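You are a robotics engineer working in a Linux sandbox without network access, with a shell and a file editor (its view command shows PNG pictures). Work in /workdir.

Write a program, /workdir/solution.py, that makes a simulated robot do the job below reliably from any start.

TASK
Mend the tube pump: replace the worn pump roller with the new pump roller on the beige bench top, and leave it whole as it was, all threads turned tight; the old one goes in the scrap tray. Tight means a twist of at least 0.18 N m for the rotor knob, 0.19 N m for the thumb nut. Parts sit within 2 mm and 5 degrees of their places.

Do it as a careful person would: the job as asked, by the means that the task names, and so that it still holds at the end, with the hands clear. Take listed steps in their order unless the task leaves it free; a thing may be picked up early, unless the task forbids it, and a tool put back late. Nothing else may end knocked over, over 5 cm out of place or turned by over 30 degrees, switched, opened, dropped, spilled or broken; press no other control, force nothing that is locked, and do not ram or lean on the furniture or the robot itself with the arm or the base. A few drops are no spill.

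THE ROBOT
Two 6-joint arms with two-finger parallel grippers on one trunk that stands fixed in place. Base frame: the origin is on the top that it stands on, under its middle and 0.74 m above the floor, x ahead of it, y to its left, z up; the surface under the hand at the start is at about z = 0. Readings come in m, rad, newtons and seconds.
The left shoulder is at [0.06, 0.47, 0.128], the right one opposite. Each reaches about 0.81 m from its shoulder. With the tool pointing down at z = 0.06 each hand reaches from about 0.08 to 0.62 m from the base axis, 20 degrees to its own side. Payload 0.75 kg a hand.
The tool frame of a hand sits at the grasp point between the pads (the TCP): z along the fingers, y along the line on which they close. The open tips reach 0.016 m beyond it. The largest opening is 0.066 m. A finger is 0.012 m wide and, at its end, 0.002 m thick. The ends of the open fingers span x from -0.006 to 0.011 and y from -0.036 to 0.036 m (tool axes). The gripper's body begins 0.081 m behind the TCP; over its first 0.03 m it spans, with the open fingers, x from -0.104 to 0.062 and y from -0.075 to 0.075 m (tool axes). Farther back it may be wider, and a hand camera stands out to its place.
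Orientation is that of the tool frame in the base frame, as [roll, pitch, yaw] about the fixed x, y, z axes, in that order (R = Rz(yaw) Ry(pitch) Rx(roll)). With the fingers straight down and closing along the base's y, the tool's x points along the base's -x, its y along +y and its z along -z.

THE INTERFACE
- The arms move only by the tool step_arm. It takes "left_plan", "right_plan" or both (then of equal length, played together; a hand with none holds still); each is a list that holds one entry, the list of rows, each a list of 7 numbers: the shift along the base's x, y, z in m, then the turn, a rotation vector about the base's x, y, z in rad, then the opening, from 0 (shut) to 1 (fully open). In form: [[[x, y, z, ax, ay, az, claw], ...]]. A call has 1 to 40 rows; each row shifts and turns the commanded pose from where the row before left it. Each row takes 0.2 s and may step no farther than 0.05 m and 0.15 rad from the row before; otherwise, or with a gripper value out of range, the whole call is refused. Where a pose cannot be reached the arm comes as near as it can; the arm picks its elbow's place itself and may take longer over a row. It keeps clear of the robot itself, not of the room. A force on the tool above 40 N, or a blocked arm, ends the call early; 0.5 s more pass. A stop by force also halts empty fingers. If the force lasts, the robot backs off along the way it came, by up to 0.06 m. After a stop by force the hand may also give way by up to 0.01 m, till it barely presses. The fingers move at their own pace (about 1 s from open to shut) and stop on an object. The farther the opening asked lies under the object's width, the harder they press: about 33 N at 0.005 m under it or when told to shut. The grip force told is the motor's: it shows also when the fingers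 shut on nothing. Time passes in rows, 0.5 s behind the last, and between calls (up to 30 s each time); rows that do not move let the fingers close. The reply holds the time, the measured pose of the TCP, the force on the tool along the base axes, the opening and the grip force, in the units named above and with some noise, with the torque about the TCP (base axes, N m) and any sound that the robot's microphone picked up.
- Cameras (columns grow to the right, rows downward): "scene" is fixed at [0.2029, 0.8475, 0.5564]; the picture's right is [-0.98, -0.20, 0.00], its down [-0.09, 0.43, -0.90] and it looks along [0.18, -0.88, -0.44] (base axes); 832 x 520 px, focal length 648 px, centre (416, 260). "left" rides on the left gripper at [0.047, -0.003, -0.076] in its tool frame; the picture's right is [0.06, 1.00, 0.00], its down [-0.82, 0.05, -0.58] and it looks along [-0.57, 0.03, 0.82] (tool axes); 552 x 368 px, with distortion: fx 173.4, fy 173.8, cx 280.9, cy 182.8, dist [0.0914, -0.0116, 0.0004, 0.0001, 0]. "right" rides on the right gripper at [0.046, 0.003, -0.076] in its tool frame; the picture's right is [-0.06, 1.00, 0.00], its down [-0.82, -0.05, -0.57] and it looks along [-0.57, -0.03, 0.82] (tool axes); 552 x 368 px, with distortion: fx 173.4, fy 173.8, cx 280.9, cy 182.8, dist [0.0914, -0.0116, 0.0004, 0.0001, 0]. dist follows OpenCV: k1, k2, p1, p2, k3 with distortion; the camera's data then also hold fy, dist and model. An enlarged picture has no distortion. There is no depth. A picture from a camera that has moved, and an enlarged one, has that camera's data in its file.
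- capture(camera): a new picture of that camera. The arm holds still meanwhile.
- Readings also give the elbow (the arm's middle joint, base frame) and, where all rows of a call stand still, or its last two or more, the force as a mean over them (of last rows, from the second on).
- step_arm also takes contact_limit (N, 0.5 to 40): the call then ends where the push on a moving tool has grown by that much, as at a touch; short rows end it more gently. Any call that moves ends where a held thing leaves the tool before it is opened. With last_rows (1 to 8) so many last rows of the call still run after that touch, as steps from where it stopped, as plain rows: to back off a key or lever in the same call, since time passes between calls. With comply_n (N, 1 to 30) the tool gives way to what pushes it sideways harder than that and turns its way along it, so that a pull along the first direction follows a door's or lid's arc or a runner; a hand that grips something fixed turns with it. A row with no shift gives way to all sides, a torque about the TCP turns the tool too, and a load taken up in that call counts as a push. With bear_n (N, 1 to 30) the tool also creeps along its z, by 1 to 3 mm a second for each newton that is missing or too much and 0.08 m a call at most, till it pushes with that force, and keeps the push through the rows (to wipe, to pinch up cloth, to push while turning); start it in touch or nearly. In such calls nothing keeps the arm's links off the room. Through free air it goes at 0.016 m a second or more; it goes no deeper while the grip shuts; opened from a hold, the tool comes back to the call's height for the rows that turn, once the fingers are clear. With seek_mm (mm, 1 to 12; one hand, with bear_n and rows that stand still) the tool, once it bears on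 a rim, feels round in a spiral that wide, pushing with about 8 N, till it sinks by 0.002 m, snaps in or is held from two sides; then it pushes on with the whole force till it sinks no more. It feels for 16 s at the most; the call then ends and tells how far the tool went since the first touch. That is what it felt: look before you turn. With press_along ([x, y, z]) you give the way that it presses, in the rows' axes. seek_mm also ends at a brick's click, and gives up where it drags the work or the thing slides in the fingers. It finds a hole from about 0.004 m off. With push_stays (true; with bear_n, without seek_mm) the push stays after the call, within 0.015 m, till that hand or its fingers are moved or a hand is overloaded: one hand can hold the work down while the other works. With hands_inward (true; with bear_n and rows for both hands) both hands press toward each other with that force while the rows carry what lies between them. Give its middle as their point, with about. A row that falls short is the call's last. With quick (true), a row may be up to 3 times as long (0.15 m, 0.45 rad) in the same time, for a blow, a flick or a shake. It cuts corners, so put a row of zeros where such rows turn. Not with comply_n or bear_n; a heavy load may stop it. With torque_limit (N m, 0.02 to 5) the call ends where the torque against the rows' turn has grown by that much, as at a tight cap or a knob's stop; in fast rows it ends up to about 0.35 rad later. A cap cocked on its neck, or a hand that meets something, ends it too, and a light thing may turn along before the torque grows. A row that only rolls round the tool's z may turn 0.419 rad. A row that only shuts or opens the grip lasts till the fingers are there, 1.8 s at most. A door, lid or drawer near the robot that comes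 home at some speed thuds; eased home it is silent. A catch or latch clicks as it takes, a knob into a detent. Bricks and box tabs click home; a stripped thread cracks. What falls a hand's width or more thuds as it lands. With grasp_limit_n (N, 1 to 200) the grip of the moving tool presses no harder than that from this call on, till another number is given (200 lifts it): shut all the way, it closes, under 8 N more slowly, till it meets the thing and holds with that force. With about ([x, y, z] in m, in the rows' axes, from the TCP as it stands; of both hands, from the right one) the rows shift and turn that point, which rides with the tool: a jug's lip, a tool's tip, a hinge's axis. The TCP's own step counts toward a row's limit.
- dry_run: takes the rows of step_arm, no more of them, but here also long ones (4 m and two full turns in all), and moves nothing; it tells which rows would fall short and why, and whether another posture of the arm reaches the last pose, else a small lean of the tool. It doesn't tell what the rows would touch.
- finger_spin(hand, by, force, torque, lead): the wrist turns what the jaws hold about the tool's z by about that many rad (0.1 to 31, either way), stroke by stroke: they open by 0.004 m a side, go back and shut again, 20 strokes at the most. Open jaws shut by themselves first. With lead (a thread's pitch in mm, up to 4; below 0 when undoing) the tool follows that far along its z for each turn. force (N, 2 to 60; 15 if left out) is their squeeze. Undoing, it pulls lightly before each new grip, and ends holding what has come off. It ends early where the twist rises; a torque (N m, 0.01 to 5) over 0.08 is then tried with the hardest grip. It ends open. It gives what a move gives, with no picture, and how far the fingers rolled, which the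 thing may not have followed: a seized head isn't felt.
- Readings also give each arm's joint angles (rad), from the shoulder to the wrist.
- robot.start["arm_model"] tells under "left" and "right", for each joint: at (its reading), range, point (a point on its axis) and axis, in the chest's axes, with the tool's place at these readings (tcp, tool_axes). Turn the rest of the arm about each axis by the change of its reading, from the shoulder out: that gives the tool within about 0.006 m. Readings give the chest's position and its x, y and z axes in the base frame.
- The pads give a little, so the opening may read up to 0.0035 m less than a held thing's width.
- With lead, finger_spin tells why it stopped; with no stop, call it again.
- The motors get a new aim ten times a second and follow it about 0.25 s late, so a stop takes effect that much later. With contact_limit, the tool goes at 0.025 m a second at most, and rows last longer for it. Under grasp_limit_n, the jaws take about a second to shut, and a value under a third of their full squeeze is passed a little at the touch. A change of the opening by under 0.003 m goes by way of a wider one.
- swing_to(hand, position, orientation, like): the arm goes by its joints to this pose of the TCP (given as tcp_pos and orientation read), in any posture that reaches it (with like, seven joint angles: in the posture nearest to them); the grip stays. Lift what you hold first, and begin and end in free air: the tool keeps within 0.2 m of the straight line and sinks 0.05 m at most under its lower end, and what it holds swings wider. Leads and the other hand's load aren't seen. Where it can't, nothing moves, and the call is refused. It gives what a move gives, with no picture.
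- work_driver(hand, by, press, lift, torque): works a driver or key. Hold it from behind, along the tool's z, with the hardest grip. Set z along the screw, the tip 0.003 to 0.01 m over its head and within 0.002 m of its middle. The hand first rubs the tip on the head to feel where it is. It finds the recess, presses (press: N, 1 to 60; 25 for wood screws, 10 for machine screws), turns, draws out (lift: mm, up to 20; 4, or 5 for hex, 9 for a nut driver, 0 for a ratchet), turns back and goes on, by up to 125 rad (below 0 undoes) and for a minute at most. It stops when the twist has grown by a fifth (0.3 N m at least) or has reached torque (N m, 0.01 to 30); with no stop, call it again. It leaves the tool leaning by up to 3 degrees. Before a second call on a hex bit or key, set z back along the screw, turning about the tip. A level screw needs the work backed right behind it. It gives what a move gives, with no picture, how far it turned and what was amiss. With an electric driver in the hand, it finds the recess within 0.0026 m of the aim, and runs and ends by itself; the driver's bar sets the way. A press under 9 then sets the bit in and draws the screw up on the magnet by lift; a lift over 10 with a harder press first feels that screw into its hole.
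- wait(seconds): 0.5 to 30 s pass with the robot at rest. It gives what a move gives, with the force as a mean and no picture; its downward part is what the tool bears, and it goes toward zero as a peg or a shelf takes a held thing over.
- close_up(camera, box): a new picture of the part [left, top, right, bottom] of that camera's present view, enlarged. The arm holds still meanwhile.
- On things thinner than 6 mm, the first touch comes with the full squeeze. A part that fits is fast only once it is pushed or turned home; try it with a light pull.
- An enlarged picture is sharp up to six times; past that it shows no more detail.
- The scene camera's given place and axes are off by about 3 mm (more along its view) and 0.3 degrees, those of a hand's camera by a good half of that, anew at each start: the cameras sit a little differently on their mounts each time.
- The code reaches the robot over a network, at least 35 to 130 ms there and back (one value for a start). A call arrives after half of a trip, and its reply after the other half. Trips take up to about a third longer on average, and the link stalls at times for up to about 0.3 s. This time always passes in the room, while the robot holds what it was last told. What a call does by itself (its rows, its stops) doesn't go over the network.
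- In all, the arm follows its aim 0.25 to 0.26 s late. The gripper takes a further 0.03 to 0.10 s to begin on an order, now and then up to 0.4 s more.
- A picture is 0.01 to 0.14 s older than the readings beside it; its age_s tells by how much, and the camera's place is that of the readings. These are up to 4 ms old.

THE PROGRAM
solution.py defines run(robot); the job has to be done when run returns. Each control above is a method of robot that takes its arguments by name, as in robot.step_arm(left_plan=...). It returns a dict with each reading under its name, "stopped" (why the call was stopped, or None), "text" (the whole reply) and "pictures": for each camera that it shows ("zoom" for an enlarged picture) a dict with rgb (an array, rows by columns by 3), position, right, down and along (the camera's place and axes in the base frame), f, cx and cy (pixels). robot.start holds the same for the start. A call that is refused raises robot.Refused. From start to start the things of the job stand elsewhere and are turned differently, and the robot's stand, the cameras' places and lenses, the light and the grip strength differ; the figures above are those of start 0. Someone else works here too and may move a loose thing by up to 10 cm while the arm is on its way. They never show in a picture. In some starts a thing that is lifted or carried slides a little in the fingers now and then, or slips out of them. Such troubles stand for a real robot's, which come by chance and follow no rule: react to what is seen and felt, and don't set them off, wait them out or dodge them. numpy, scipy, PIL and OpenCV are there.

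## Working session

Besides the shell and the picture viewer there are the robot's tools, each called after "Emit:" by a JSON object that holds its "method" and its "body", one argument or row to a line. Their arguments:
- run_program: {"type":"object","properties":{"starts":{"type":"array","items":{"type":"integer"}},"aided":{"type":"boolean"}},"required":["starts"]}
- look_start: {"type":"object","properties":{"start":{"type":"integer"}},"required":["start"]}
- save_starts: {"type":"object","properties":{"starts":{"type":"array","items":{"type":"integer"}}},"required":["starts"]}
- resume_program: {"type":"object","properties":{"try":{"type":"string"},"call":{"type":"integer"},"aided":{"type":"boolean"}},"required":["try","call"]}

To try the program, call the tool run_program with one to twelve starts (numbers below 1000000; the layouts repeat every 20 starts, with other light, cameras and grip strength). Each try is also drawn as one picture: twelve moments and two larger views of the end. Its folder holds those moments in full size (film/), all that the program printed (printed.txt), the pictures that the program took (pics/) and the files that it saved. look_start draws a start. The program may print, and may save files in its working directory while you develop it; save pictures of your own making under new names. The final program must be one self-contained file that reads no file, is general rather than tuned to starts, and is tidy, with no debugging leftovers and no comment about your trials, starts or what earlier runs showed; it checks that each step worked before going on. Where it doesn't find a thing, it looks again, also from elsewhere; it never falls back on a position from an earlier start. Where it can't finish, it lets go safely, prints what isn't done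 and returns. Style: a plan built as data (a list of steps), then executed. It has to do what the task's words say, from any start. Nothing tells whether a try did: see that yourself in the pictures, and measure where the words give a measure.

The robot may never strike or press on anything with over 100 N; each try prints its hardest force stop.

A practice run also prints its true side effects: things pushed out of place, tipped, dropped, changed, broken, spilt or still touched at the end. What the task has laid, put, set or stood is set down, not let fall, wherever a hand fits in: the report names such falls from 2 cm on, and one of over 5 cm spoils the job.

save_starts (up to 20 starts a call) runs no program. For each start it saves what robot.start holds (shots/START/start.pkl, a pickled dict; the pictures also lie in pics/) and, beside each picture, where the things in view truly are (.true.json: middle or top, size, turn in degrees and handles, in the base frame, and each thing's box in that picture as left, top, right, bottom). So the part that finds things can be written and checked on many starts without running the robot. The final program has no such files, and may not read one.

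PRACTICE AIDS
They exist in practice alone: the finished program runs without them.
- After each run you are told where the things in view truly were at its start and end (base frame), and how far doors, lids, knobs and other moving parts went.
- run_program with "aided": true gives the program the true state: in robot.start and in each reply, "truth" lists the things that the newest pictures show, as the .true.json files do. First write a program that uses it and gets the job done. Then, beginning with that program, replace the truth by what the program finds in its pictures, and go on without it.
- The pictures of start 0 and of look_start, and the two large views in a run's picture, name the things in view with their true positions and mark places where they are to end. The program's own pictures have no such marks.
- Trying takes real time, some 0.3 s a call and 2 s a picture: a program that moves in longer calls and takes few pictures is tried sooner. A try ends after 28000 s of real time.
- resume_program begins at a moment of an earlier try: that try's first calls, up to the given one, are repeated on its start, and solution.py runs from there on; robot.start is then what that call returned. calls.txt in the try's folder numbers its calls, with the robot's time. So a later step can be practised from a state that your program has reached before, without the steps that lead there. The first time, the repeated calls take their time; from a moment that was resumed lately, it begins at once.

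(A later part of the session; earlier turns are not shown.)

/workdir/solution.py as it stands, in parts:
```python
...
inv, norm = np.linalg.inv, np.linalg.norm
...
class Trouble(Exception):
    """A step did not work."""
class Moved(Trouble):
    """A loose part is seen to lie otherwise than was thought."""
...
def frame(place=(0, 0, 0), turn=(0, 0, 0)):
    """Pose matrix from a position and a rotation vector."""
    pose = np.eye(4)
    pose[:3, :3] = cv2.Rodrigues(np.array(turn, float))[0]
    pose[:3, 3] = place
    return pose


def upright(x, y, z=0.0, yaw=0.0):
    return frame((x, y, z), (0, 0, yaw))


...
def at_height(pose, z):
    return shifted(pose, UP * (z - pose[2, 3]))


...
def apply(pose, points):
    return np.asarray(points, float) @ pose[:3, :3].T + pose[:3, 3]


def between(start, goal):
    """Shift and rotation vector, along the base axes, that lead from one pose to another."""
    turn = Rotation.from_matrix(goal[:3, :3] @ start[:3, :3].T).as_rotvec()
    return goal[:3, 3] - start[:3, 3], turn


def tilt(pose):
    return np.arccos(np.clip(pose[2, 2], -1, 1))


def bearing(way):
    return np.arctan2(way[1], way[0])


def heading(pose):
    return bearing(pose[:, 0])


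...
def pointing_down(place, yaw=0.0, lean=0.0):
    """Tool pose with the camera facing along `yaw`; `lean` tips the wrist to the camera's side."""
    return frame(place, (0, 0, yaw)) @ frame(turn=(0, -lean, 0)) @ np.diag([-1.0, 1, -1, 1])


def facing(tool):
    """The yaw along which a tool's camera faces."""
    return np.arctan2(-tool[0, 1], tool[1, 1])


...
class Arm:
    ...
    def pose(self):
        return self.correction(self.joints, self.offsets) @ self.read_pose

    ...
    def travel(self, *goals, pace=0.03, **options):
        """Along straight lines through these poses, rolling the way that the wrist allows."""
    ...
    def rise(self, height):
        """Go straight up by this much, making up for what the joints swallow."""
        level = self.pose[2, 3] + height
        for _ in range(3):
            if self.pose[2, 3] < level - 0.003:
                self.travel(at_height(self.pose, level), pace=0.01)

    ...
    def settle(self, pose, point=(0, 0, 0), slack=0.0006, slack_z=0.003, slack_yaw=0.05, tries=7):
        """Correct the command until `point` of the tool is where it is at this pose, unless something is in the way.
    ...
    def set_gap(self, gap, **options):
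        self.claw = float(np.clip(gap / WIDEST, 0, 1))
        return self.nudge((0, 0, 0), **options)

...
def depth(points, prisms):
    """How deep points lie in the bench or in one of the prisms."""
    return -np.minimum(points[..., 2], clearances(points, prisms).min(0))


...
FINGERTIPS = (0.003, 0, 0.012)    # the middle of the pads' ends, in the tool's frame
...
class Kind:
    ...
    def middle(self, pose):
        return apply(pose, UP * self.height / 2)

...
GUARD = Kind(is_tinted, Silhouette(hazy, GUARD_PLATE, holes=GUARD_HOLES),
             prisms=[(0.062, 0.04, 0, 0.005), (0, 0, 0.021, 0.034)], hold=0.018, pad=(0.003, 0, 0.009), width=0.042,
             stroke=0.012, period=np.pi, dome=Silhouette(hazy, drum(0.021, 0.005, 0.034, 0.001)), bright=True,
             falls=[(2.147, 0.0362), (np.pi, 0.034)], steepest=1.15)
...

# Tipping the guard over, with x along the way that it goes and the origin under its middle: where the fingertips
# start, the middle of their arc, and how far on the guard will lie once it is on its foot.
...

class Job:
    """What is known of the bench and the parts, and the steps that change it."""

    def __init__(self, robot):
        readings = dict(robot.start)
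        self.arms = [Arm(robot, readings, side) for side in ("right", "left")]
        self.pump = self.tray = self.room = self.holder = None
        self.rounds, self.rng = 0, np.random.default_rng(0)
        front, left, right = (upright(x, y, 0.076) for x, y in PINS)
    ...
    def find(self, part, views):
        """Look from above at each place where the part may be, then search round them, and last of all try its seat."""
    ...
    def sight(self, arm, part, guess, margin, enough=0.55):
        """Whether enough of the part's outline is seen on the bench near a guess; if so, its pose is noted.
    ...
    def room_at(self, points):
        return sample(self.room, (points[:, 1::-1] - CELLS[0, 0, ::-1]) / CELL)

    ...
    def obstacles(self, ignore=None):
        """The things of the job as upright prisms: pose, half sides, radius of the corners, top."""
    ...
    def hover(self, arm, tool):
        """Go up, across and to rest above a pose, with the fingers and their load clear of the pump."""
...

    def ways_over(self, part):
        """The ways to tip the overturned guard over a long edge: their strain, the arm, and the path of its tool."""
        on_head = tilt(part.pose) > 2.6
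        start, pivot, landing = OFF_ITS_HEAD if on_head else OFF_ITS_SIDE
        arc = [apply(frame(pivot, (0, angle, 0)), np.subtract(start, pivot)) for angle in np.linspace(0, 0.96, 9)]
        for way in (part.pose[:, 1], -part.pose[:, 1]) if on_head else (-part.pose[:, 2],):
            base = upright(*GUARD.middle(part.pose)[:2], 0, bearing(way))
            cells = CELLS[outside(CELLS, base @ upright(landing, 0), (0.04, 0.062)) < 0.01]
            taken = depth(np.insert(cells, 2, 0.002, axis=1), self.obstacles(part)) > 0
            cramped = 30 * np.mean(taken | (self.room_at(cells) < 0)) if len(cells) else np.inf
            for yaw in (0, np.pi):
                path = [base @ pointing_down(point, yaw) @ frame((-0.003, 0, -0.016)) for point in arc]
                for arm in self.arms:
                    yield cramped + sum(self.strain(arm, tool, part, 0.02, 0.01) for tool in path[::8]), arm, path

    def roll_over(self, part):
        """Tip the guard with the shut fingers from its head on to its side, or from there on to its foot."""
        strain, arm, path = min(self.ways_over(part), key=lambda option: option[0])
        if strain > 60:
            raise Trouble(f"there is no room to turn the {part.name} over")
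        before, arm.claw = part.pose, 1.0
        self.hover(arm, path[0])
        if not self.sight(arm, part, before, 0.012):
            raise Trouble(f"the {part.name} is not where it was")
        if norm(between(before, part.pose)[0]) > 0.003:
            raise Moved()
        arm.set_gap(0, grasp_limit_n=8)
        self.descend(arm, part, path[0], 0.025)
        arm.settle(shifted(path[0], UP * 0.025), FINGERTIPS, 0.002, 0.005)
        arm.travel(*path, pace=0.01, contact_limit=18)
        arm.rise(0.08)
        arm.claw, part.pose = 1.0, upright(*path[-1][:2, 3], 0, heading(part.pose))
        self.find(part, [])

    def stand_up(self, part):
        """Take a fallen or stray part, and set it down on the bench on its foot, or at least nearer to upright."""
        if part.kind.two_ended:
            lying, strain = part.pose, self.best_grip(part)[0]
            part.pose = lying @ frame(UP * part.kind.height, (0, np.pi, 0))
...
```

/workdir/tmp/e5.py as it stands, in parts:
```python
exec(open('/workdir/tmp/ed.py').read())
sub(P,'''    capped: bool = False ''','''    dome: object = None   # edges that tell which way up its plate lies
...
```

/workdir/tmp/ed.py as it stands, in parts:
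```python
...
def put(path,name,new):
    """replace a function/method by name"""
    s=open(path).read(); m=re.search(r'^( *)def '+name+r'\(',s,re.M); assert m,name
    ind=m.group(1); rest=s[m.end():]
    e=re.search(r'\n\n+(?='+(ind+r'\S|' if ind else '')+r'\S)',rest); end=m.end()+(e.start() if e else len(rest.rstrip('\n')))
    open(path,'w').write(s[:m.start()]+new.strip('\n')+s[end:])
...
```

```bash
cd /workdir; cat dev/p3_arm.py
```

```text
# ---------------------------------------------------------------- the arms

JOINTS = [0, 1, 3, 4, 5, 6]   # the joints that move, among those that are read
WIDEST = 0.066                # the largest opening of the fingers
WRIST = 0.2                   # from the wrist to the tool
REACH = 0.598                 # from the shoulder to the wrist, at most
FULL_STROKE = 2.85            # how far the last joint is rolled, either way

# Sections through a hand: the tool's z, from x, to x, and the finger's thickness or the housing's half width.
FINGER_SECTIONS = [(0.016, -0.002, 0.008, 0.002), (0.007, -0.005, 0.009, 0.007), (-0.002, -0.008, 0.011, 0.012),
                   (-0.02, -0.015, 0.016, 0.022), (-0.04, -0.025, 0.025, 0.028), (-0.06, -0.025, 0.025, 0.03)]
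HOUSING_SECTIONS = [(-0.077, -0.03, 0.03, 0.075), (-0.07, 0.03, 0.068, 0.022), (-0.098, -0.115, -0.03, 0.026),
                    (-0.118, -0.12, -0.1, 0.026), (-0.14, -0.125, -0.1, 0.026)]


def hand_points(gap):
    """Points on the underside of a hand (fingers, rail, camera, rear housing and wrist), in the tool's frame."""
    points = []
    for z, low, high, thick in FINGER_SECTIONS:
        across = gap / 2 + np.linspace(0, thick, 4)
        points += [(x, side * y, z) for x in (low, high) for y in across for side in (-1, 1)]
    for z, low, high, half in HOUSING_SECTIONS:
        across = np.linspace(-half, half, int(half / 0.005))
        points += [(x, y, z) for x in np.arange(low, high + 0.003, 0.0095) for y in across]
    return np.vstack([points] + [ring(0.05, z, count=12) for z in (-0.13, -0.17, -0.21, -0.25)])


def camera_of(picture):
    pose = frame(picture["position"])
    pose[:3, :3] = Rotation.from_matrix(np.array([picture[k] for k in ("right", "down", "along")]).T).as_matrix()
    return pose


class Arm:
    """One arm with its camera. Poses are true ones: the readings, corrected by what the camera saw."""

    def __init__(self, robot, readings, side):
        self.robot, self.readings, self.side = robot, readings, side
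        model, chest = robot.start["arm_model"][side], np.array(robot.start["chest position"])
        self.rest, self.limits = np.array(model["at"])[JOINTS], np.array(model["range"])[JOINTS]
        self.axes = np.array(model["axis"])[JOINTS]
        self.axes /= norm(self.axes, axis=1, keepdims=True)
        self.pivots = np.array(model["point"])[JOINTS] + chest
        self.rest_pose = frame(np.array(model["tcp"]) + chest)
        self.rest_pose[:3, :3] = Rotation.from_matrix(np.array(model["tool_axes"]).T).as_matrix()
        self.shoulder = self.pivots[1]
        self.lens = {k: v for k, v in robot.start["pictures"][side].items() if k != "rgb"}
        self.size = robot.start["pictures"][side]["rgb"].shape[1::-1]
        self.given_mount = inv(self.read_pose) @ camera_of(self.lens)
        self.mount, self.trued = self.given_mount, False
        self.offsets = np.zeros(6)
        self.gains, self.dazzled = np.ones(3), False   # a dazzled camera overexposes the bench
        self.claw = 1.0
        self.roll_axis, self.anchored = -UP, False
        self.dead_ends = []   # poses of the tool that have led nowhere
        self.winding = np.sign(self.axes[5] @ self.rest_pose[:3, 2])
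        self.sign = np.sign(self.shoulder[1])
        self.home = pointing_down((0.15, self.sign * 0.35, 0.32))

    # -- readings and kinematics

    def reading(self, name):
        return np.array(self.readings[f"{self.side}_{name}"])

    @property
    def joints(self):
        return self.reading("joint angles")[JOINTS]

    @property
    def wound(self):
        """The angle of the last joint, counted the way that drives a thread in."""
        return self.winding * self.joints[5]

    @property
    def gap(self):
        return float(self.reading("finger_gap"))

    @property
    def force(self):
        return self.reading("ft_force")

    @property
    def twist(self):
        """The torque with which the hand drives a thread in."""
        return -float(self.reading("torque") @ self.read_pose[:3, 2])

    @property
    def read_pose(self):
        pose = frame(self.reading("tcp_pos"))
        pose[:3, :3] = Rotation.from_euler("xyz", self.reading("orientation")).as_matrix()
        return pose

    @property
    def pose(self):
        return self.correction(self.joints, self.offsets) @ self.read_pose

    def correction(self, joints, offsets):
        return self.forward(joints + offsets)[0] @ inv(self.forward(joints)[0])

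    def forward(self, joints):
        """Tool pose and Jacobian at these joint angles."""
        carried, axes, pivots = np.eye(4), [], []
        for axis, pivot, angle in zip(self.axes, self.pivots, joints - self.rest):
            axes.append(carried[:3, :3] @ axis)
            pivots.append(apply(carried, pivot))
            turn = frame(turn=axis * angle)
            turn[:3, 3] = pivot - turn[:3, :3] @ pivot
            carried = carried @ turn
        pose = carried @ self.rest_pose
        return pose, np.c_[np.cross(axes, pose[:3, 3] - np.array(pivots)), axes].T

    def solve(self, pose):
        """Joint readings at which the tool truly has this pose, or None. The last joint's limits are not heeded."""
        joints = self.rest.copy()
        for _ in range(40 if self.stretch(pose) < REACH + 0.004 else 0):
            now, jacobian = self.forward(joints)
            error = np.concatenate(between(now, pose))
            if norm(error) < 2e-5:
                joints = wrapped(joints - self.offsets)
                inside = (joints > self.limits[:, 0] + 0.08) & (joints < self.limits[:, 1] - 0.08)
                return joints if inside[:5].all() else None
            step = jacobian.T @ np.linalg.solve(jacobian @ jacobian.T + 1e-5 * np.eye(6), error)
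            joints += step / max(1, abs(step).max() / 0.5)
        return None

    def stretch(self, pose):
        return norm(apply(pose, (0, 0, -WRIST)) - self.shoulder)

    def within_reach(self, pose, point=(0, 0, 0)):
        """The pose, leant about `point` of the tool toward the shoulder as far as the arm needs to reach it."""
        pivot, leant = frame(apply(pose, point)), pose
        for _ in range(150):
            if self.stretch(leant) < REACH and self.solve(leant) is not None:
                return leant
            hinge = np.cross(self.shoulder - leant[:3, 3], leant[:3, 2])
            leant = pivot @ frame(turn=0.005 * hinge / norm(hinge)) @ inv(pivot) @ leant
        raise Trouble(f"the {self.side} arm cannot reach {pose[:3, 3].round(3)}")

    # -- moving

    def call(self, control, **arguments):
        reply = getattr(self.robot, control)(**arguments)
        self.readings.update({k: v for k, v in reply.items() if k.startswith(("left_", "right_"))})
        return reply

    def rows(self, shift, turn=(0, 0, 0), pace=0.045):
        count = int(max(1, np.ceil(norm(shift) / pace), np.ceil(norm(turn) / 0.145)))
        return [[*(np.r_[shift, turn] / count).tolist(), self.claw]] * count

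    def play(self, rows, **options):
        """Run rows, also those after one that falls short, and keep track of the commanded roll axis.

        False if a twist ended them early.
        """
        for _ in range(len(rows) // 40 + 8):
            reply = self.call("step_arm", **{f"{self.side}_plan": [rows[:40]]}, **options)
            short = re.search(r"out of reach.*?row (\d+)", reply["text"])
            for row in rows[:40]:
                self.roll_axis = frame(turn=row[3:6])[:3, :3] @ self.roll_axis
            if short or reply["stopped"]:
                self.roll_axis, self.anchored = self.read_pose[:3, 2], False
            if reply["stopped"]:
                if "torque" in reply["stopped"]:
                    return False
                if "left the tool" not in reply["stopped"]:
                    self.dead_ends.append(self.pose)
                raise Trouble(reply["stopped"])
            rows = rows[int(short[1]) if short else 40:]
            if not rows:
                return True
        raise Trouble(f"the {self.side} arm cannot go that way")

    def anchor(self):
        """In free air, command the present pose outright, so that the commanded roll axis is known exactly."""
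        if not self.anchored:
            sag = 0.03 * (norm(self.pose[:2, 3] - self.shoulder[:2]) - 0.2)
            pose = self.read_pose @ inv(self.pose) @ self.within_reach(shifted(self.pose, UP * sag))
            with contextlib.suppress(self.robot.Refused):
                self.call("swing_to", hand=self.side, position=pose[:3, 3].tolist(),
                          orientation=Rotation.from_matrix(pose[:3, :3]).as_euler("xyz").tolist(),
                          like=self.reading("joint angles").tolist())
                self.roll_axis, self.anchored = pose[:3, 2], True

    def roll(self, angle, pace=0.41, rise=0.0, **options):
        """Turn the last joint alone; a positive angle drives a thread in."""
        count = int(max(1, np.ceil(abs(angle) / pace)))
        row = [0, 0, rise / count, *(self.roll_axis * angle / count).tolist(), self.claw]
        return self.play([row] * count, **options)

    def roll_to(self, wound, **options):
        return self.roll(wound - self.wound, **options)

    def nudge(self, shift, turn=(0, 0, 0), pace=0.02, **options):
        return self.play(self.rows(shift, turn, pace), **options)

    def travel(self, *goals, pace=0.03, **options):
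        """Along straight lines through these poses, rolling the way that the wrist allows."""
        route = [self.joints]
        for goal in goals:
            start, end = route[-1], self.solve(self.within_reach(goal))
            if abs(wrapped(end[5] - start[5])) < 0.45:
                end[5] = start[5] + wrapped(end[5] - start[5])
            end[5] = np.clip(end[5], -FULL_STROKE - 0.05, FULL_STROKE + 0.05)
            origin = self.forward(start + self.offsets)[0]
            shift, turn = between(origin, goal)
            count = int(max(norm(shift) / pace, norm(turn) / 0.135, abs(end - start)[5] / 0.2)) + 1
            for share in np.arange(1, count + 1) / count:
                guess = start + share * (end - start)
                pose = self.forward(guess + self.offsets)[0]
                pose[:3, 3] = origin[:3, 3] + share * shift
                route.append(self.solve(self.within_reach(pose)))
        poses = [self.forward(joints)[0] for joints in route]
        return self.play([row for pair in zip(poses, poses[1:]) for row in self.rows(*between(*pair))], **options)

    def rise(self, height):
        """Go straight up by this much, making up for what the joints swallow."""
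        level = self.pose[2, 3] + height
        for _ in range(3):
            if self.pose[2, 3] < level - 0.003:
                self.travel(at_height(self.pose, level), pace=0.01)

    def rock(self):
        """Sway the tool a little along and about each axis, to ease a jam."""
        ways = np.diag([0.003, 0.003, 0, 0.025, 0.025, 0.06])[[0, 1, 3, 4, 5]]
        self.play([[*(sign * way).tolist(), self.claw] for way in ways for sign in (1, 0, -1, -1, 0, 1)])

    def correction_step(self, pose, point):
        """Shift and turn that bring `point` of the tool to where it is at this pose.

        The last millimetres sideways are made by tipping the wrist, whose steps are finer than the arm's.
        """
        now, pose = self.pose, self.within_reach(pose, point)
        miss, turn = apply(pose, point) - apply(now, point), between(now, pose)[1]
        lever = apply(now, point) - apply(now, (0, 0, -WRIST))
        tip = np.cross(lever, miss * (1, 1, 0)) / (lever @ lever) * (norm(miss[:2]) > 0.00025)
        if norm((turn - tip)[:2]) > 0.022 or now[2, 2] > -0.9:
            return between(now, pose)
        return UP * (miss - np.cross(tip, lever))[2] + np.cross(tip, now[:3, 2] * WRIST), tip + UP * turn[2]

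    def settle(self, pose, point=(0, 0, 0), slack=0.0006, slack_z=0.003, slack_yaw=0.05, tries=7):
        """Correct the command until `point` of the tool is where it is at this pose, unless something is in the way.

        The arm rises and sinks in jerks, so its height is corrected only in part, and only where it has to be.
        Returns what is still missing.
        """
        pose, owed = self.within_reach(pose, point), np.zeros(3)
        for attempt in range(tries + 1):
            now = self.pose
            miss, turn = apply(pose, point) - apply(now, point), between(now, pose)[1]
            level = abs(miss[2]) < slack_z
            if level and norm(miss[:2]) < slack and norm(turn[:2]) < 0.028 and abs(turn[2]) < slack_yaw:
                break
            if norm(owed) > 0.006 and norm(self.force) > 10:
                self.nudge(-owed)
                break
            if attempt < tries:
                shift, turn = self.correction_step(shifted(pose, -UP * miss[2] * (1 if level else 0.3)), point)
                self.nudge(shift, turn)
                owed += shift - between(now, self.pose)[0]
        if norm(miss) > 0.012:
            self.dead_ends.append(pose)
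            raise Trouble(f"the {self.side} hand is held up")
        return miss

    def set_gap(self, gap, **options):
        self.claw = float(np.clip(gap / WIDEST, 0, 1))
        return self.nudge((0, 0, 0), **options)

    # -- looking

    def raw_pixels(self, points):
        local = apply(inv(self.pose @ self.mount), points)
        flat = np.clip(local[:, :2] / np.maximum(local[:, 2:], 0.01), -1.6, 1.6)
        square = np.sum(flat ** 2, axis=1, keepdims=True)
        k1, k2 = self.lens.get("dist", (0, 0))[:2]
        return flat * (1 + k1 * square + k2 * square ** 2) * self.lens["f"] + (self.lens["cx"], self.lens["cy"])

    def shoot(self, points=None, margin=12):
        """A picture enlarged to just hold these points, or of the whole view, with the readings that go with it."""
        size = np.array(self.size)
        low, high = np.zeros(2), size
        if points is not None:
            pixels = np.clip(self.raw_pixels(points), 0, size)
            span = size * np.clip(np.max((np.ptp(pixels, axis=0) + 2 * margin) / size), 1 / 5, 1)
            low = np.clip((pixels.min(0) + pixels.max(0) - span) / 2, 0, size - span)
            high = low + span
        reply = self.call("close_up", camera=self.side, box=[int(round(v)) for v in (*low, *high)])
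        return reply["pictures"]["zoom"], self.joints, self.gap

    def develop(self, shot):
        """The view that a shot gives with the present calibration."""
        picture, joints, gap = shot
        read_pose = camera_of(picture) @ inv(self.given_mount)
        tool = self.correction(joints, self.offsets) @ read_pose
        view = View(picture, tool @ self.mount, self.gains)
        view.tool, view.read_pose, view.joints = tool, read_pose, joints
        if self.dazzled:
            view.rgb = restored(view.rgb, picture["rgb"] > CLIPPED)
        for side in (-1, 1):
            view.hide(apply(tool, (np.vstack([FINGER_TIP, FINGER_BACK]) + (0, gap / 2, 0)) * (1, side, 1)))
        return view

    def look(self, points=None, margin=12):
        return self.develop(self.shoot(points, margin))

    def blind_to(self, kind):
        return self.dazzled and kind.bright

    def calibrate_colours(self, shots):
        """The colour balance, from the beige of the bench, which takes up most of the ground round the arm's foot.

        A dazzled camera shows that beige only in the shade.
        """
        self.gains, self.dazzled = np.ones(3), False
        ground = np.vstack([ring(radius, 0, 0.15, self.sign * 0.2, 200) for radius in (0.05, 0.1, 0.15)])
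        views = [self.develop(shot) for shot in shots]
        near = np.vstack([sample(view.rgb, view.project(ground))[view.shows(view.project(ground))] for view in views])
        bench, pixels = np.median(near, axis=0), np.vstack([view.rgb[:150:3, ::3].reshape(-1, 3) for view in views])
        self.gains, self.dazzled = BENCH_COLOUR / bench, bool(bench[1] > CLIPPED)
        pixels = pixels[pixels @ self.gains > 0.45 * BENCH_COLOUR.sum()]
        if self.dazzled:
            shade = np.median(pixels[(abs(pixels[:, 0] - 230) < 20) & (off_beige(pixels) < 0.045)], axis=0)
            self.gains = BENCH_COLOUR / shade * shade[2] / bench[2]
        else:
            for width in (0.03, 0.02):
                self.gains = BENCH_COLOUR / np.median(pixels[off_beige(pixels * self.gains) < width], axis=0)

    def calibrate_mount(self):
        """The camera's place on the hand, from the fingertips in its picture."""
        view = self.look(apply(self.pose, [(0.016, -0.045, 0.016), (-0.012, 0.045, 0)]))
        fit = Fit([view], finger_edges(self.gap), view.tool, [0.004] * 3 + [0] * 3, (30, 20, 10, 5, 3), 40)
        if fit.share > 0.6:
            self.mount = inv(fit.pose) @ view.camera


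def calibrate_joints(sightings):
    """Set the arms' joint offsets from sightings (arm, view, fit) of the pump, and return its pose."""
    arms, pump = list({arm: None for arm, _, _ in sightings}), sightings[0][2].pose
    usual = np.radians([1, 1, 1, 3, 3, 3])

    def misfit(values):
        errors = [values[3:] / np.tile(usual, len(arms))]
        for arm, view, fit in sightings:
            offsets = values[3:].reshape(-1, 6)[arms.index(arm)]
            camera = arm.correction(view.joints, offsets) @ view.read_pose @ arm.mount
            shift, turn = between(camera, upright(values[0], values[1], 0, values[2]) @ inv(fit.pose) @ view.camera)
            errors += [shift / 0.001, turn / 0.004]
        return np.concatenate(errors)

    values = least_squares(misfit, np.r_[pump[:2, 3], heading(pump), np.zeros(6 * len(arms))], loss="soft_l1").x
    if abs(values[3:]).max() > 0.2:
        raise Trouble("the sightings of the pump do not agree")
    for arm, offsets in zip(arms, values[3:].reshape(-1, 6)):
        arm.offsets = offsets
    return upright(values[0], values[1], 0, values[2])
```

```bash
cd /workdir; cat dev/p5_parts.py; cat dev/p4_bench.py
```

```text
# ---------------------------------------------------------------- the parts

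PITCH = 0.001                     # of all three threads
FALLEN = 0.4                      # the tilt from which a part counts as fallen over
FINGERTIPS = (0.003, 0, 0.012)    # the middle of the pads' ends, in the tool's frame
YAWS = np.radians(np.arange(-180, 180, 15))


@dataclass
class Kind:
    """What a sort of part looks like, and how it is gripped and fitted. Heights count from its foot."""
    colour: object
    edges: object
    prisms: list          # the room it takes up: half length, half width, radius of the corners, top
    hold: float           # the height at which it is gripped
    pad: tuple            # the point of the tool that meets it there
    width: float          # its width between the pads
    stroke: float         # how far it goes down its pins or its thread
    threaded: bool = False
    two_ended: bool = False
    period: float = 0.0   # the turn after which it fits again; 0 if it is round
    play: float = 0.011   # how much wider than it the fingers may open on the pump
    holes: tuple = ()     # holes that tell how it is turned
    dome: object = None   # edges that tell which way up its plate lies
    capped: bool = False  # whether it is bright and plain on top, with a dark bore only in its foot
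    bright: bool = False  # whether it may be lost in the glare of a dazzled camera
    falls: tuple = ()     # how it may lie on the bench when it has fallen over: its tilt and the height of its foot
    steepest: float = np.pi   # the tilt up to which it is searched for

    @property
    def radius(self):
        return max(np.hypot(x, y) + radius for x, y, radius, _ in self.prisms)

    @property
    def height(self):
        return max(top for *_, top in self.prisms)

    def middle(self, pose):
        return apply(pose, UP * self.height / 2)

    def bounds(self, pose, margin=0.0):
        return apply(pose, drum(self.radius + margin, 0, self.height))

    def grip(self, yaw, lean=0.0):
        """The tool's pose in the part's frame; with a steep lean, the part is taken by the fingertips."""
        hold = self.hold - 0.003 * (abs(lean) > 2)
        return pointing_down(UP * hold, yaw, lean) @ frame(-np.array(self.pad if abs(lean) < FALLEN else FINGERTIPS))

    def rest(self, held):
        """How it is set down from this pose in the hand: on its foot, or else on its side or its head."""
        quarters = int((np.pi - tilt(held) + 0.6) / (np.pi / 2))
        lying = frame(UP * (0, self.radius, self.height)[quarters], (0, quarters * np.pi / 2, 0))
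        return lying @ upright(0, 0, 0, -np.arctan2(held[2, 1], held[2, 0]))

    def guesses(self, view, place, ground, yaw):
        """The poses in which it may stand or lie where the view shows a blob of it."""
        turns = yaw + np.unique(np.arange(-4, 5) / 9 * self.period)
        poses = [upright(*place[:2], ground, turn) for turn in turns]
        for angle, lift in self.falls:
            lying = frame(UP * lift, (angle, 0, 0))
            lying[1, 3] = -self.middle(lying)[1]
            x, y, _ = view.on_level(view.project(place), self.middle(lying)[2])
            poses += [upright(x, y, ground, turn) @ lying for turn in (YAWS[::2] if angle < np.pi else turns)]
        return poses

    def fit_resting(self, view, guess):
        """A fit of it as it rests on the bench, free to slide and to turn about the vertical."""
        base = upright(*self.middle(guess)[:2])
        lie, turning = inv(base) @ guess, 0.1 if tilt(guess) > FALLEN else 0.05 * bool(self.period)
        fits = [Fit([view], lambda _, pose: self.edges(view, pose @ lie), base,
                    [0.004, 0.004, 0.001, 0.005, 0.005, turning], (*reaches, 6, 3, 2)) for reaches in ((25, 12), (9,))]
        fit = max(fits, key=lambda fit: fit.share)
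        afloat, fit.pose = abs(fit.pose[2, 3]) > 0.0045, self.turned_to_holes(view, fit.pose @ lie)
        if afloat or fit.count < 20 or view.shows(view.project(self.bounds(fit.pose))).mean() < 0.45:
            fit.share = 0.0
        if self.capped and tilt(guess) < FALLEN and self.shows_bore(view, fit.pose):
            fit.share = 0.0
        return fit

    def shows_bore(self, view, pose):
        """Whether its top is seen to be dark in the middle."""
        def brightness(*radii):
            points = np.vstack([ring(radius, self.height, count=12) for radius in radii])
            return sample(view.rgb, view.project(apply(pose, points))).max(-1)

        return brightness(0.001, 0.002, 0.003, 0.004).min() < 0.65 * np.median(brightness(0.006, 0.008, 0.01))

    def search(self, views, points, obstacles, rivals, rng, count=30000):
        """The pose, near one of these points and turned anyhow, in which the views show it; None if they don't.

        It is not sunk into the obstacles, nor where one of its rivals, the parts that look like it, has its middle.
        """
        evidence = [Evidence(view, self.edges, self.colour) for view in views]
        skin = rng.choice(np.vstack(self.edges.bodies), 16)

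        def poses_at(places, turns):
            poses = np.tile(np.eye(4), (len(places), 1, 1))
            poses[:, :3, :3], poses[:, :3, 3] = turns.as_matrix(), places - turns.apply(UP * self.hold)
            return poses

        def score(places, turns, blur):
            poses = poses_at(places, turns)
            depths = depth(skin @ poses[:, :3, :3].swapaxes(1, 2) + poses[:, None, :3, 3], obstacles)
            sunk = np.clip(depths / 0.005 - 1, 0, 1).mean(1)
            middles = places + turns.apply(UP * (self.height / 2 - self.hold))
            taken = np.any(norm(middles[:, None] - rivals, axis=-1) < 0.014, axis=1)
            barred = taken | (poses[:, 2, 2] < np.cos(self.steepest))
            straight = 0.12 * self.capped * poses[:, 2, 2] ** 30
            return np.mean([one.likeness(poses, blur) for one in evidence], axis=0) + straight - sunk - barred

        votes = np.mean([one.vote(points) for one in evidence], axis=0)
        odds = (votes + 0.05) ** 4 * (depth(points, obstacles) < 0.006)
        angles = rng.uniform((0, np.cos(self.steepest), 0), (2 * np.pi, 1, 2 * np.pi), (count, 3))
        angles[:, 1] = np.arccos(angles[:, 1])
        guesses = rng.choice(points, count, p=odds / odds.sum()), Rotation.from_euler("ZYZ", angles)
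        best, place, turn = climb(score, *guesses, 0.004 + self.radius / 8, rng)
        fit = Fit(views, self.edges, poses_at(place[None], turn)[0], [0.003] * 3 + [0.1] * 3, (6, 4, 3, 2))
        if best < 0.5 or fit.share < (0.43 if self.holes else 0.58):
            return None
        if self.capped and abs(fit.pose[2, 2]) > 0.9:
            ways = sorted([fit.pose, fit.pose @ frame(UP * 2 * self.hold, (0, np.pi, 0))], key=tilt)
            return ways[int(sum(self.shows_bore(view, ways[0]) for view in views) > 1)]
        if self.dome:
            ways = fit.pose, fit.pose @ frame(UP * 0.005, (np.pi, 0, 0))
            return max(ways, key=lambda way: Fit(views, self.dome, way, [0.001] * 3 + [0.01] * 3, (4, 3, 2), 8).share)
        facing_view = max(views, key=lambda view: apply(inv(fit.pose), view.camera[:3, 3])[2])
        return self.turned_to_holes(facing_view, fit.pose)

    def fit_held(self, view, guess):
        """A fit of it in the fingers, where it may have slid, swung or turned; a small change counts as likelier."""
        def merit(fit):
            return fit.share + 0.03 * (fit is fits[0]) - 0.5 * norm(between(guess, fit.pose)[1][:2])

        freedom = [0.003, 0.003, 0.002, 0.03, 0.03, 0.03 * bool(self.period)]
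        fits = [Fit([view], self.edges, guess, freedom, (5, 3, 2))]
        if fits[0].share < 0.8:
            pads = view.tool @ frame(self.pad)
            turns = [(0, swing, 0) for swing in (0, -0.1, 0.1, -0.2, 0.2)]
            turns += [(0, 0, -0.08), (0, 0, 0.08)] * bool(self.period)
            fits += [Fit([view], self.edges, pads @ frame(turn=turn) @ inv(pads) @ guess, freedom, (25, 12, 6, 3, 2))
                     for turn in turns]
        return Fit([view], self.edges, self.turned_to_holes(view, max(fits, key=merit).pose), freedom, (5, 3, 2))

    def turned_to_holes(self, view, pose):
        """The pose, turned about its axis to where the rims of the holes stand out most."""
        def rims(turned, wider):
            points = np.vstack([ring(radius + wider, top, x, y, 24) for radius, top, x, y in self.holes])
            return view.project(apply(turned, points))

        def contrast(turned):
            inner, outer = rims(turned, -0.0007), rims(turned, 0.0007)
            seen = view.shows(inner) & view.shows(outer)
            steps = norm(sample(view.rgb, inner) - sample(view.rgb, outer), axis=1)
            return np.sum(np.minimum(steps, 25) * seen) / (seen.sum() + 8)

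        if not self.holes:
            return pose
        return max((pose @ upright(0, 0, 0, turn) for turn in np.linspace(-0.5, 0.5, 121) * self.period), key=contrast)


GUARD_PLATE = np.vstack([drum(0.011, 0, 0.005, 0, x, y) for x in (-0.051, 0.051) for y in (-0.029, 0.029)])
GUARD_HOLES = [(0.004, 0.005, x, 0) for x in (-0.05, 0.05)]
DISC_HOLES = [(0.0035, 0.005, x, y) for x, y in PINS]
ROLLER_BODY = drum(0.009, 0, 0.022, 0.0005)

NUT = Kind(is_black, Silhouette(dark, drum(0.0065, 0, 0.033, 0.0005), drum(0.01295, 0.032, 0.044, 0.0007)),
           prisms=[(0, 0, 0.013, 0.044)], hold=0.038, pad=(0, 0, 0.006), width=0.0256, stroke=0.007,
           threaded=True, falls=[(1.375, 0.0064), (np.pi, 0.044)])
KNOB = Kind(is_orange, Silhouette(orange, drum(0.0066, 0, 0.009), drum(0.0139, 0.008, 0.02, 0.0005)),
            prisms=[(0, 0, 0.014, 0.02)], hold=0.014, pad=(0, 0, 0.008), width=0.028, stroke=0.007,
            threaded=True, play=0.02, capped=True, bright=True,
            falls=[(0.83, 0.0049), (np.pi / 2, 0.014), (np.pi, 0.02)])
GUARD = Kind(is_tinted, Silhouette(hazy, GUARD_PLATE, holes=GUARD_HOLES),
             prisms=[(0.062, 0.04, 0, 0.005), (0, 0, 0.021, 0.034)], hold=0.018, pad=(0.003, 0, 0.009), width=0.042,
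             stroke=0.012, period=np.pi, dome=Silhouette(hazy, drum(0.021, 0.005, 0.034, 0.001)), bright=True,
             falls=[(2.147, 0.0362), (np.pi, 0.034)], steepest=1.15)
DISC = Kind(is_black, Silhouette(dark, drum(0.027, 0, 0.005, 0.001), holes=DISC_HOLES),
            prisms=[(0, 0, 0.027, 0.005), (0, 0, 0.011, 0.013)], hold=0.0075, pad=(0.003, 0, 0.0135), width=0.022,
            stroke=0.02, period=2 * np.pi / 3, holes=DISC_HOLES, falls=[(np.pi, 0.013)], steepest=1.15)
DISC_BY_RIM = replace(DISC, hold=0.0055, pad=FINGERTIPS, width=0.054, play=0.012)
ROLLER = Kind(is_white, Silhouette(white, ROLLER_BODY),
              prisms=[(0, 0, 0.009, 0.022)], hold=0.015, pad=FINGERTIPS, width=0.018, stroke=0.027,
              two_ended=True, bright=True, falls=[(np.pi / 2, 0.009)])
WORN_ROLLER = replace(ROLLER, colour=is_brown, edges=Silhouette(brown, ROLLER_BODY), bright=False)


@dataclass(eq=False)
class Part:
    """One of the pump's parts, and what is known of it."""
    name: str
    kind: Kind
    seat: np.ndarray          # its pose on the pump
    place: str = "seat"       # seat, bench, astray (lying on or against something), hand, tray or lost
    pose: np.ndarray = None   # its pose off the pump; in the hand, in the tool's frame
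    proud: float = 0.0        # how far it stands above its seat
    dropped: bool = False     # whether it has slipped from the fingers

    @property
    def fallen(self):
        return self.place in ("bench", "astray") and tilt(self.pose) > FALLEN

    @property
    def untidy(self):
        return self.fallen or self.place == "astray"


def blobs(view, kind):
    """Points above the bench at which the view shows a patch of a kind's colour and size."""
    colours = cv2.GaussianBlur(view.rgb, (0, 0), view.focal / 400)
    mask = cv2.morphologyEx(np.uint8(kind.colour(colours) & (view.hidden == 0)), cv2.MORPH_OPEN, np.ones((3, 3)))
    count, labels, stats, middles = cv2.connectedComponentsWithStats(mask)
    places = []
    for label in range(1, count):
        place = view.on_level(middles[label], 0.9 * kind.prisms[0][-1])
        if norm(place - view.camera[:3, 3]) < 0.6:
            size = stats[label, cv2.CC_STAT_AREA] / max(view.cover(kind.bounds(upright(*place[:2]))).sum(), 1)
            if 0.15 < size < 1.5:
                inner, outer = (cv2.dilate((labels == label).astype(np.uint8), np.ones((k, k))) for k in (7, 15))
                around = colours[(outer > inner) & (view.hidden == 0)]
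                if np.sum((off_beige(around) < 0.022) | is_red(around)) > 0.45 * len(around):
                    places.append(place)
    return places

# ---------------------------------------------------------------- the pump, the tray and the bench

CELL = 0.004          # the spacing of a grid over the bench
CELLS = np.stack(np.meshgrid(np.arange(-0.12, 0.66, CELL), np.arange(-0.52, 0.52, CELL), indexing="ij"), -1)

# The pump in its own frame: the origin lies on the bench under the rotor, and its front faces along -y.
PLATE = block((-0.064, -0.05, 0.066), (0.064, 0.046, 0.072), 0.002)
CLAMPS = [block((x - 0.0075, -0.048, 0.071), (x + 0.0075, -0.038, 0.089), 0.001) for x in (-0.0315, 0.0315)]
PINS = [(0, -0.0185), (-0.016, 0.00925), (0.016, 0.00925)]
PUMP_PRISMS = [(0, 0, (0.07, 0.065), 0, 0.072), (0, 0, (0, 0), 0.036, 0.085), (0, 0, (0, 0), 0.004, 0.119),
               *[(side * 0.05, 0, (0, 0), 0.006, 0.119) for side in (-1, 1)],
               *[(side * 0.0315, -0.043, (0.0075, 0.005), 0, 0.089) for side in (-1, 1)]]
PUMP_HULL = np.vstack([block((-0.07, -0.065, 0), (0.07, 0.065, 0.072)),
                       block((-0.063, -0.04, 0.1), (0.063, 0.04, 0.112)),
                       block((-0.063, -0.013, 0.1), (0.063, 0.013, 0.156))])

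TRAY_HALF, TRAY_FLOOR, TRAY_RIM = np.array([0.055, 0.04]), 0.004, 0.028


def from_above(view, z):
    """The picture's colours on the bench grid at the level z, and which cells it shows."""
    pixels = view.project(np.dstack([CELLS, np.full(CELLS.shape[:2], z)]))
    return sample(view.rgb, pixels), view.shows(pixels)


def outside(points, pose, half):
    """Signed distance of points from an upright rectangle, seen from above."""
    beyond = abs((points[..., :2] - pose[:2, 3]) @ pose[:2, :2]) - half
    return norm(np.maximum(beyond, 0), axis=-1) + np.minimum(beyond.max(-1), 0)


def clearances(points, prisms):
    """Signed distances of points from each of some upright prisms: pose, half sides, radius of the corners, top."""
    return np.array([np.maximum(outside(points, pose, half) - radius, points[..., 2] - top)
                     for pose, half, radius, top in prisms])


def depth(points, prisms):
    """How deep points lie in the bench or in one of the prisms."""
    return -np.minimum(points[..., 2], clearances(points, prisms).min(0))


def match_rectangle(evidence, half):
    """The upright pose at which a rectangle has most evidence just inside and least just outside."""
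    around = np.stack(np.meshgrid(*[np.arange(-24, 25) * CELL] * 2, indexing="ij"), -1)
    best = (-np.inf, None)
    for yaw in np.radians(np.arange(0, 180, 5)):
        distance = outside(around, upright(0, 0, 0, yaw), half)
        inner, outer = (distance < -0.001) & (distance > -0.014), (distance > 0.002) & (distance < 0.012)
        score = cv2.filter2D(evidence, -1, inner / inner.sum() - outer / outer.sum(), borderType=cv2.BORDER_CONSTANT)
        if score.max() > best[0]:
            best = (score.max(), upright(*CELLS.reshape(-1, 2)[score.argmax()], 0, yaw))
    return best


def pump_edges(view, pose):
    """Edge source for the pump's teal plate and its two white clamps."""
    yield from Silhouette(teal_on_white, PLATE)(view, pose)
    for clamp in CLAMPS:
        yield from Silhouette(white_on_teal, clamp)(view, pose)


def fit_pump(view, guess):
    return Fit([view], pump_edges, guess, [0.003] * 3 + [0.006] * 3, (12, 8, 4, 2), 22)


def find_pump(view):
    """How well the view shows the pump's teal plate, and a fit of the pump each way round."""
    colours, seen = from_above(view, 0.072)
    blue = (colours[..., 2] - colours[..., 1]) / (colours.sum(-1) + 30) > 0.07
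    teal = np.clip(tealness(colours) / 0.08 - 1.0, 0, 1) * ~blue
    match, middle = match_rectangle((teal - 0.5) * seen, (0.064, 0.048))
    fits = [Fit([view], pump_edges, middle @ upright(0, 0, 0, yaw) @ frame((0, 0.002, 0)),
                [0.01] * 3 + [0.05] * 3, (12, 10, 6, 4, 3, 2), 22) for yaw in (0, np.pi)]
    return match, fits


def find_tray(view):
    """How well the view shows the red tray, and its pose."""
    colours, seen = from_above(view, TRAY_RIM - 0.004)
    red = np.clip(redness(colours) / 0.1 - 1.2, 0, 1)
    return match_rectangle((red - 0.5) * seen, TRAY_HALF)


def bare_bench(view):
    """The cells of the bench grid that the view shows to be empty; a patch that is all glare shows nothing."""
    colours, seen = from_above(view, 0.0)
    return seen & is_beige(colours) & np.any(colours < view.ceiling, axis=-1)
```

```bash
cd /workdir; cat dev/p1_geom.py | sed -n 1,113p; cat dev/x10.py dev/x11.py; cat tmp/ed.py
```

```text
"""Mend the tube pump: take it apart, swap the worn roller for the new one, and put it together again.

The hand cameras find the pump, the tray and the loose parts by fitting their known outlines to the edges in the
pictures; the same fits calibrate the arms. PLAN, at the end of the file, lists the steps. Each step checks its result
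by sight or by feel, and if it did not work, it is tried again after a fresh look round.

Poses are 4 x 4 matrices in the base frame, unless said otherwise. Units are metres, radians and newtons.
"""

import contextlib
import copy
import re
from dataclasses import dataclass, replace

import cv2
import numpy as np
from scipy.optimize import least_squares
from scipy.spatial.transform import Rotation

inv, norm = np.linalg.inv, np.linalg.norm
UP = np.array([0.0, 0.0, 1.0])


class Trouble(Exception):
    """A step did not work."""


class Moved(Trouble):
    """A loose part is seen to lie otherwise than was thought."""


# ---------------------------------------------------------------- geometry

def frame(place=(0, 0, 0), turn=(0, 0, 0)):
    """Pose matrix from a position and a rotation vector."""
    pose = np.eye(4)
    pose[:3, :3] = cv2.Rodrigues(np.array(turn, float))[0]
    pose[:3, 3] = place
    return pose


def upright(x, y, z=0.0, yaw=0.0):
    return frame((x, y, z), (0, 0, yaw))


def shifted(pose, shift):
    return frame(shift) @ pose


def at_height(pose, z):
    return shifted(pose, UP * (z - pose[2, 3]))


def swivelled(pose, yaw):
    """The pose, turned where it stands about the vertical."""
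    return upright(*pose[:3, 3], yaw) @ shifted(pose, -pose[:3, 3])


def apply(pose, points):
    return np.asarray(points, float) @ pose[:3, :3].T + pose[:3, 3]


def between(start, goal):
    """Shift and rotation vector, along the base axes, that lead from one pose to another."""
    turn = Rotation.from_matrix(goal[:3, :3] @ start[:3, :3].T).as_rotvec()
    return goal[:3, 3] - start[:3, 3], turn


def tilt(pose):
    return np.arccos(np.clip(pose[2, 2], -1, 1))


def bearing(way):
    return np.arctan2(way[1], way[0])


def heading(pose):
    return bearing(pose[:, 0])


def wrapped(angle, period=2 * np.pi):
    return (angle + period / 2) % period - period / 2


def pointing_down(place, yaw=0.0, lean=0.0):
    """Tool pose with the camera facing along `yaw`; `lean` tips the wrist to the camera's side."""
    return frame(place, (0, 0, yaw)) @ frame(turn=(0, -lean, 0)) @ np.diag([-1.0, 1, -1, 1])


def facing(tool):
    """The yaw along which a tool's camera faces."""
    return np.arctan2(-tool[0, 1], tool[1, 1])


def block(low, high, rounding=0.0):
    """Corner points of a box with rounded edges."""
    ways = np.array([(i, j, 3 - i - j) for i in range(4) for j in range(4 - i)], float)
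    ways /= norm(ways, axis=1, keepdims=True)
    middle, half = np.add(low, high) / 2, np.subtract(high, low) / 2
    signs = [(x, y, z) for x in (-1, 1) for y in (-1, 1) for z in (-1, 1)]
    return np.vstack([middle + np.array(s) * (half - rounding + rounding * ways) for s in signs])


def ring(radius, z, x=0.0, y=0.0, count=48):
    angle = np.arange(count) * 2 * np.pi / count
    return np.c_[x + radius * np.cos(angle), y + radius * np.sin(angle), np.full(count, z)]


def drum(radius, foot, top, bevel=0.0, x=0.0, y=0.0):
    """Corner points of an upright cylinder with bevelled rims."""
    rims = ((radius - bevel, foot), (radius, foot + bevel), (radius, top - bevel), (radius - bevel, top))
    return np.vstack([ring(r, z, x, y) for r, z in rims])


# practice only: let the guard go with the hand pitched over, so that it lands overturned
RNG=np.random.default_rng()
trace(Job,'roll_over')
def _truth(part):
    return [(mm(t['centre']),t['tilt'],t['yaw']) for t in ROBOT[0].truth or [] if t['name']==TRUE[part.name]]
_ro=Job.roll_over
def _ro2(s,part):
    print('ROLL from',mm(GUARD.middle(part.pose)),dg(tilt(part.pose)),dg(heading(part.pose)),[(round(o[0],1),o[1].side) for o in s.ways_over(part)]); state(f'roll{ROBOT[0].n}',s,ROBOT[0])
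    _ro(s,part); print('ROLL to',part.place,mm(GUARD.middle(part.pose)),dg(tilt(part.pose)),_truth(part))
Job.roll_over=_ro2
def swing(arm,pose,like=None):
    arm.call('swing_to',hand=arm.side,position=pose[:3,3].tolist(),orientation=Rotation.from_matrix(pose[:3,:3]).as_euler('xyz').tolist(),**({'like':like} if like else {})); arm.roll_axis=pose[:3,2]
def toss(s):
    part=s.parts['guard']; arm=s.fetch(part,None)
    spots=list(s.free_places(arm,part))[:5]; spot=spots[RNG.integers(5)]
    way=spot[:2,3]-arm.shoulder[:2]; way*=.4/norm(way)
    if abs((arm.shoulder[:2]+way)[1])<.17 or norm(arm.shoulder[:2]+way)<.2: way=.38*np.array([np.cos(.75),-arm.sign*np.sin(.75)])
    top=pointing_down((*(arm.shoulder[:2]+way),.3),bearing(way)); arm.travel(at_height(arm.pose,LOOKOUT),top)
    turn=RNG.uniform(1.8,2.05)*np.cross(np.r_[way,0]/norm(way),UP)
    arm.nudge(-UP*.04,turn); print('TOSS',show(arm.pose)); arm.set_gap(.066); arm.nudge((*(-way/norm(way)*.03),0)); arm.nudge((*(way/norm(way)*.03),.04),-turn)
    s.holder=None; part.place='lost'; part.pose=upright(*(arm.shoulder[:2]+way)); state(f'tossed{ROBOT[0].n}',s,ROBOT[0])
    s.look_round(); print('LANDED',part.place,mm(GUARD.middle(part.pose)),dg(tilt(part.pose)),_truth(part))
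def lift(s):
    part=s.parts['guard']; s.park(s.fetch(part,None),part)
Job.toss,Job.lift=toss,lift
TRIES=2
def body(robot):
    job=Job(robot); execute(robot,job,PLAN[:3]+[('toss',)]*4+[('put_on','guard'),('stand_clear',)])
def summary():
    L=open('trace.txt').read().split('\n'); builtins.print('calls',ROBOT[0].n,'t',round(ROBOT[0].t),*[l[:50] for l in L if l.startswith(('Trouble','Not done','The pump'))][:6],sep=' | ')
def body(robot):
    job=restore('/workdir/runs/042_start560/state_take_off_right_nut.pkl',robot); robot.n=209
    job.arms[0].readings.update({k:v for k,v in robot.start.items() if k.startswith(('left_','right_'))})
    part=job.parts['guard']; part.place='lost'; part.pose=upright(.2,.15)
    for a in job.arms: a.anchored=False
    execute(robot,job,[('look_round',),('put_on','guard'),('stand_clear',)])
import re
def sub(path,old,new,n=1):
    s=open(path).read(); assert s.count(old)==n,(path,old,s.count(old)); open(path,'w').write(s.replace(old,new))
def put(path,name,new):
    """replace a function/method by name"""
    s=open(path).read(); m=re.search(r'^( *)def '+name+r'\(',s,re.M); assert m,name
    ind=m.group(1); rest=s[m.end():]
    e=re.search(r'\n\n+(?='+(ind+r'\S|' if ind else '')+r'\S)',rest); end=m.end()+(e.start() if e else len(rest.rstrip('\n')))
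    open(path,'w').write(s[:m.start()]+new.strip('\n')+s[end:])
G,V,A,B,P,J=['/workdir/dev/'+n+'.py' for n in('p1_geom','p2_vision','p3_arm','p4_bench','p5_parts','p6_job')]
```

```bash
cd /workdir; cat > tmp/e1.py <<'EOF'
exec(open('/workdir/tmp/ed.py').read())
s=open(J).read()
a=s.index("# Tipping the guard over"); b=s.index("class Job:")
s=s[:a]+'''# Turning the guard over a long edge: the opening of the fingers, and the way of their tips as distance from its middle,
# height and lean. On its head, an edge is pressed down; on its side, the raised edge is pinched and the rest swung round.
OFF_ITS_HEAD = 0.0, [(0.035, 0.06, 0), (0.035, 0.036, 0), (0.047, 0.028, 0.15), (0.06, 0.01, 0.4)]
OFF_ITS_SIDE = 0.04, [(-0.019, 0.082, -0.57), (-0.003, 0.057, -0.57), (-0.003, 0.095, -0.57), (0, 0.095, 0.45),
                      (0, 0.066, 0.45)]


'''+s[b:]
open(J,'w').write(s)
put(J,'ways_over','''
    def ways_over(self, part):
        """The ways to turn the overturned guard: their strain, the arm, its opening and the path of its tool."""
        on_head = tilt(part.pose) > 2.6
        gap, stations = OFF_ITS_HEAD if on_head else OFF_ITS_SIDE
        for way in (part.pose[:, 1], -part.pose[:, 1]) if on_head else (-part.pose[:, 2],):
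            base = upright(*GUARD.middle(part.pose)[:2], 0, bearing(way))
            ahead = apply(base, [(0.06, y, 0.002) for y in np.linspace(-0.06, 0.06, 13)])
            cramped = 20 * np.mean((depth(ahead, self.obstacles(part)) > 0) | (self.room_at(ahead) < 0))
            for yaw in (-np.pi / 2, np.pi / 2):
                tips = pointing_down((0, 0, 0), yaw) @ frame((-0.003, 0, -0.016))
                path = [base @ frame((x, 0, z), (0, lean, 0)) @ tips for x, z, lean in stations]
                for arm in self.arms:
                    strain = sum(self.strain(arm, tool, part, 0.02, 0.01) for tool in (path[1], path[-1]))
                    yield cramped + strain, arm, gap, path
''')
put(J,'roll_over','''
    def roll_over(self, part):
        """Turn the guard from its head on to its side, or from there on to its foot."""
        strain, arm, gap, path = min(self.ways_over(part), key=lambda option: option[0])
        if strain > 60:
            raise Trouble(f"there is no room to turn the {part.name} over")
        before, arm.claw = part.pose, 1.0
        self.hover(arm, pointing_down(path[1][:3, 3], facing(path[1])))
        if not self.sight(arm, part, before, 0.012):
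            raise Trouble(f"the {part.name} is not where it was")
        if norm(between(before, part.pose)[0]) > 0.003:
            raise Moved()
        arm.set_gap(gap, grasp_limit_n=11)
        arm.travel(at_height(path[0], arm.pose[2, 3]), path[0], contact_limit=18)
        arm.settle(path[0], FINGERTIPS, 0.002, 0.004)
        arm.travel(path[1], pace=0.01, contact_limit=18)
        arm.set_gap(0)
        arm.travel(*path[2:], pace=0.01, contact_limit=18)
        arm.set_gap(gap)
        arm.rise(0.08)
        arm.claw, part.pose = 1.0, upright(*path[-1][:2, 3], 0, heading(part.pose))
        self.find(part, [])
''')
EOF
python3 tmp/e1.py
cat dev/p[0-9]_*.py dev/hook.py dev/x3.py dev/x10.py dev/x11.py | sed 's/^    RESUME/    pass/' > solution.py; python3 -c "import ast;ast.parse(open('solution.py').read())"; awk 'length>120{print FILENAME": "FNR}' dev/p[0-9]_*.py; grep -n "ROLL\|Trouble" runs/045_start560/trace.txt | head -20
```

```text
dev/p6_job.py: 10
82:ROLL from [144.8, 197.6, 17.1] 179.9 64.7 [(np.float64(inf), 'right'), (np.float64(0.2), 'left'), (np.float64(inf), 'right'), (np.float64(0.4), 'left'), (np.float64(inf), 'right'), (np.float64(0.2), 'left'), (np.float64(inf), 'right'), (np.float64(0.2), 'left')]
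212:ROLL to bench [127.4, 204.6, 26.5] 123.1 [([121.0, 207.0, 26.0], 124, -116.0)]
213:ROLL from [127.4, 204.6, 26.5] 123.1 64.7 [(np.float64(inf), 'right'), (np.float64(0.2), 'left'), (np.float64(inf), 'right'), (np.float64(0.1), 'left')]
343:ROLL to bench [68.1, 234.9, 26.2] 123.2 [([62.0, 238.0, 26.0], 124, -115.0)]
344:ROLL from [68.1, 234.9, 26.2] 123.2 65.1 [(np.float64(inf), 'right'), (np.float64(7.7), 'left'), (np.float64(inf), 'right'), (np.float64(4.1), 'left')]
474:ROLL to bench [8.7, 266.8, 26.4] 123.2 [([4.0, 270.0, 26.0], 124, -122.0)]
475:ROLL from [8.7, 266.8, 26.4] 123.2 58.6 [(np.float64(inf), 'right'), (np.float64(inf), 'left'), (np.float64(inf), 'right'), (np.float64(inf), 'left')]
477:[278-278 t412] roll_over(guard) RAISED Trouble there is no room to turn the guard over
478:Trouble: there is no room to turn the guard over
621:ROLL from [7.3, 265.3, 26.8] 123.2 58.6 [(np.float64(inf), 'right'), (np.float64(inf), 'left'), (np.float64(inf), 'right'), (np.float64(inf), 'left')]
623:[320-320 t472] roll_over(guard) RAISED Trouble there is no room to turn the guard over
624:Trouble: there is no room to turn the guard over
```

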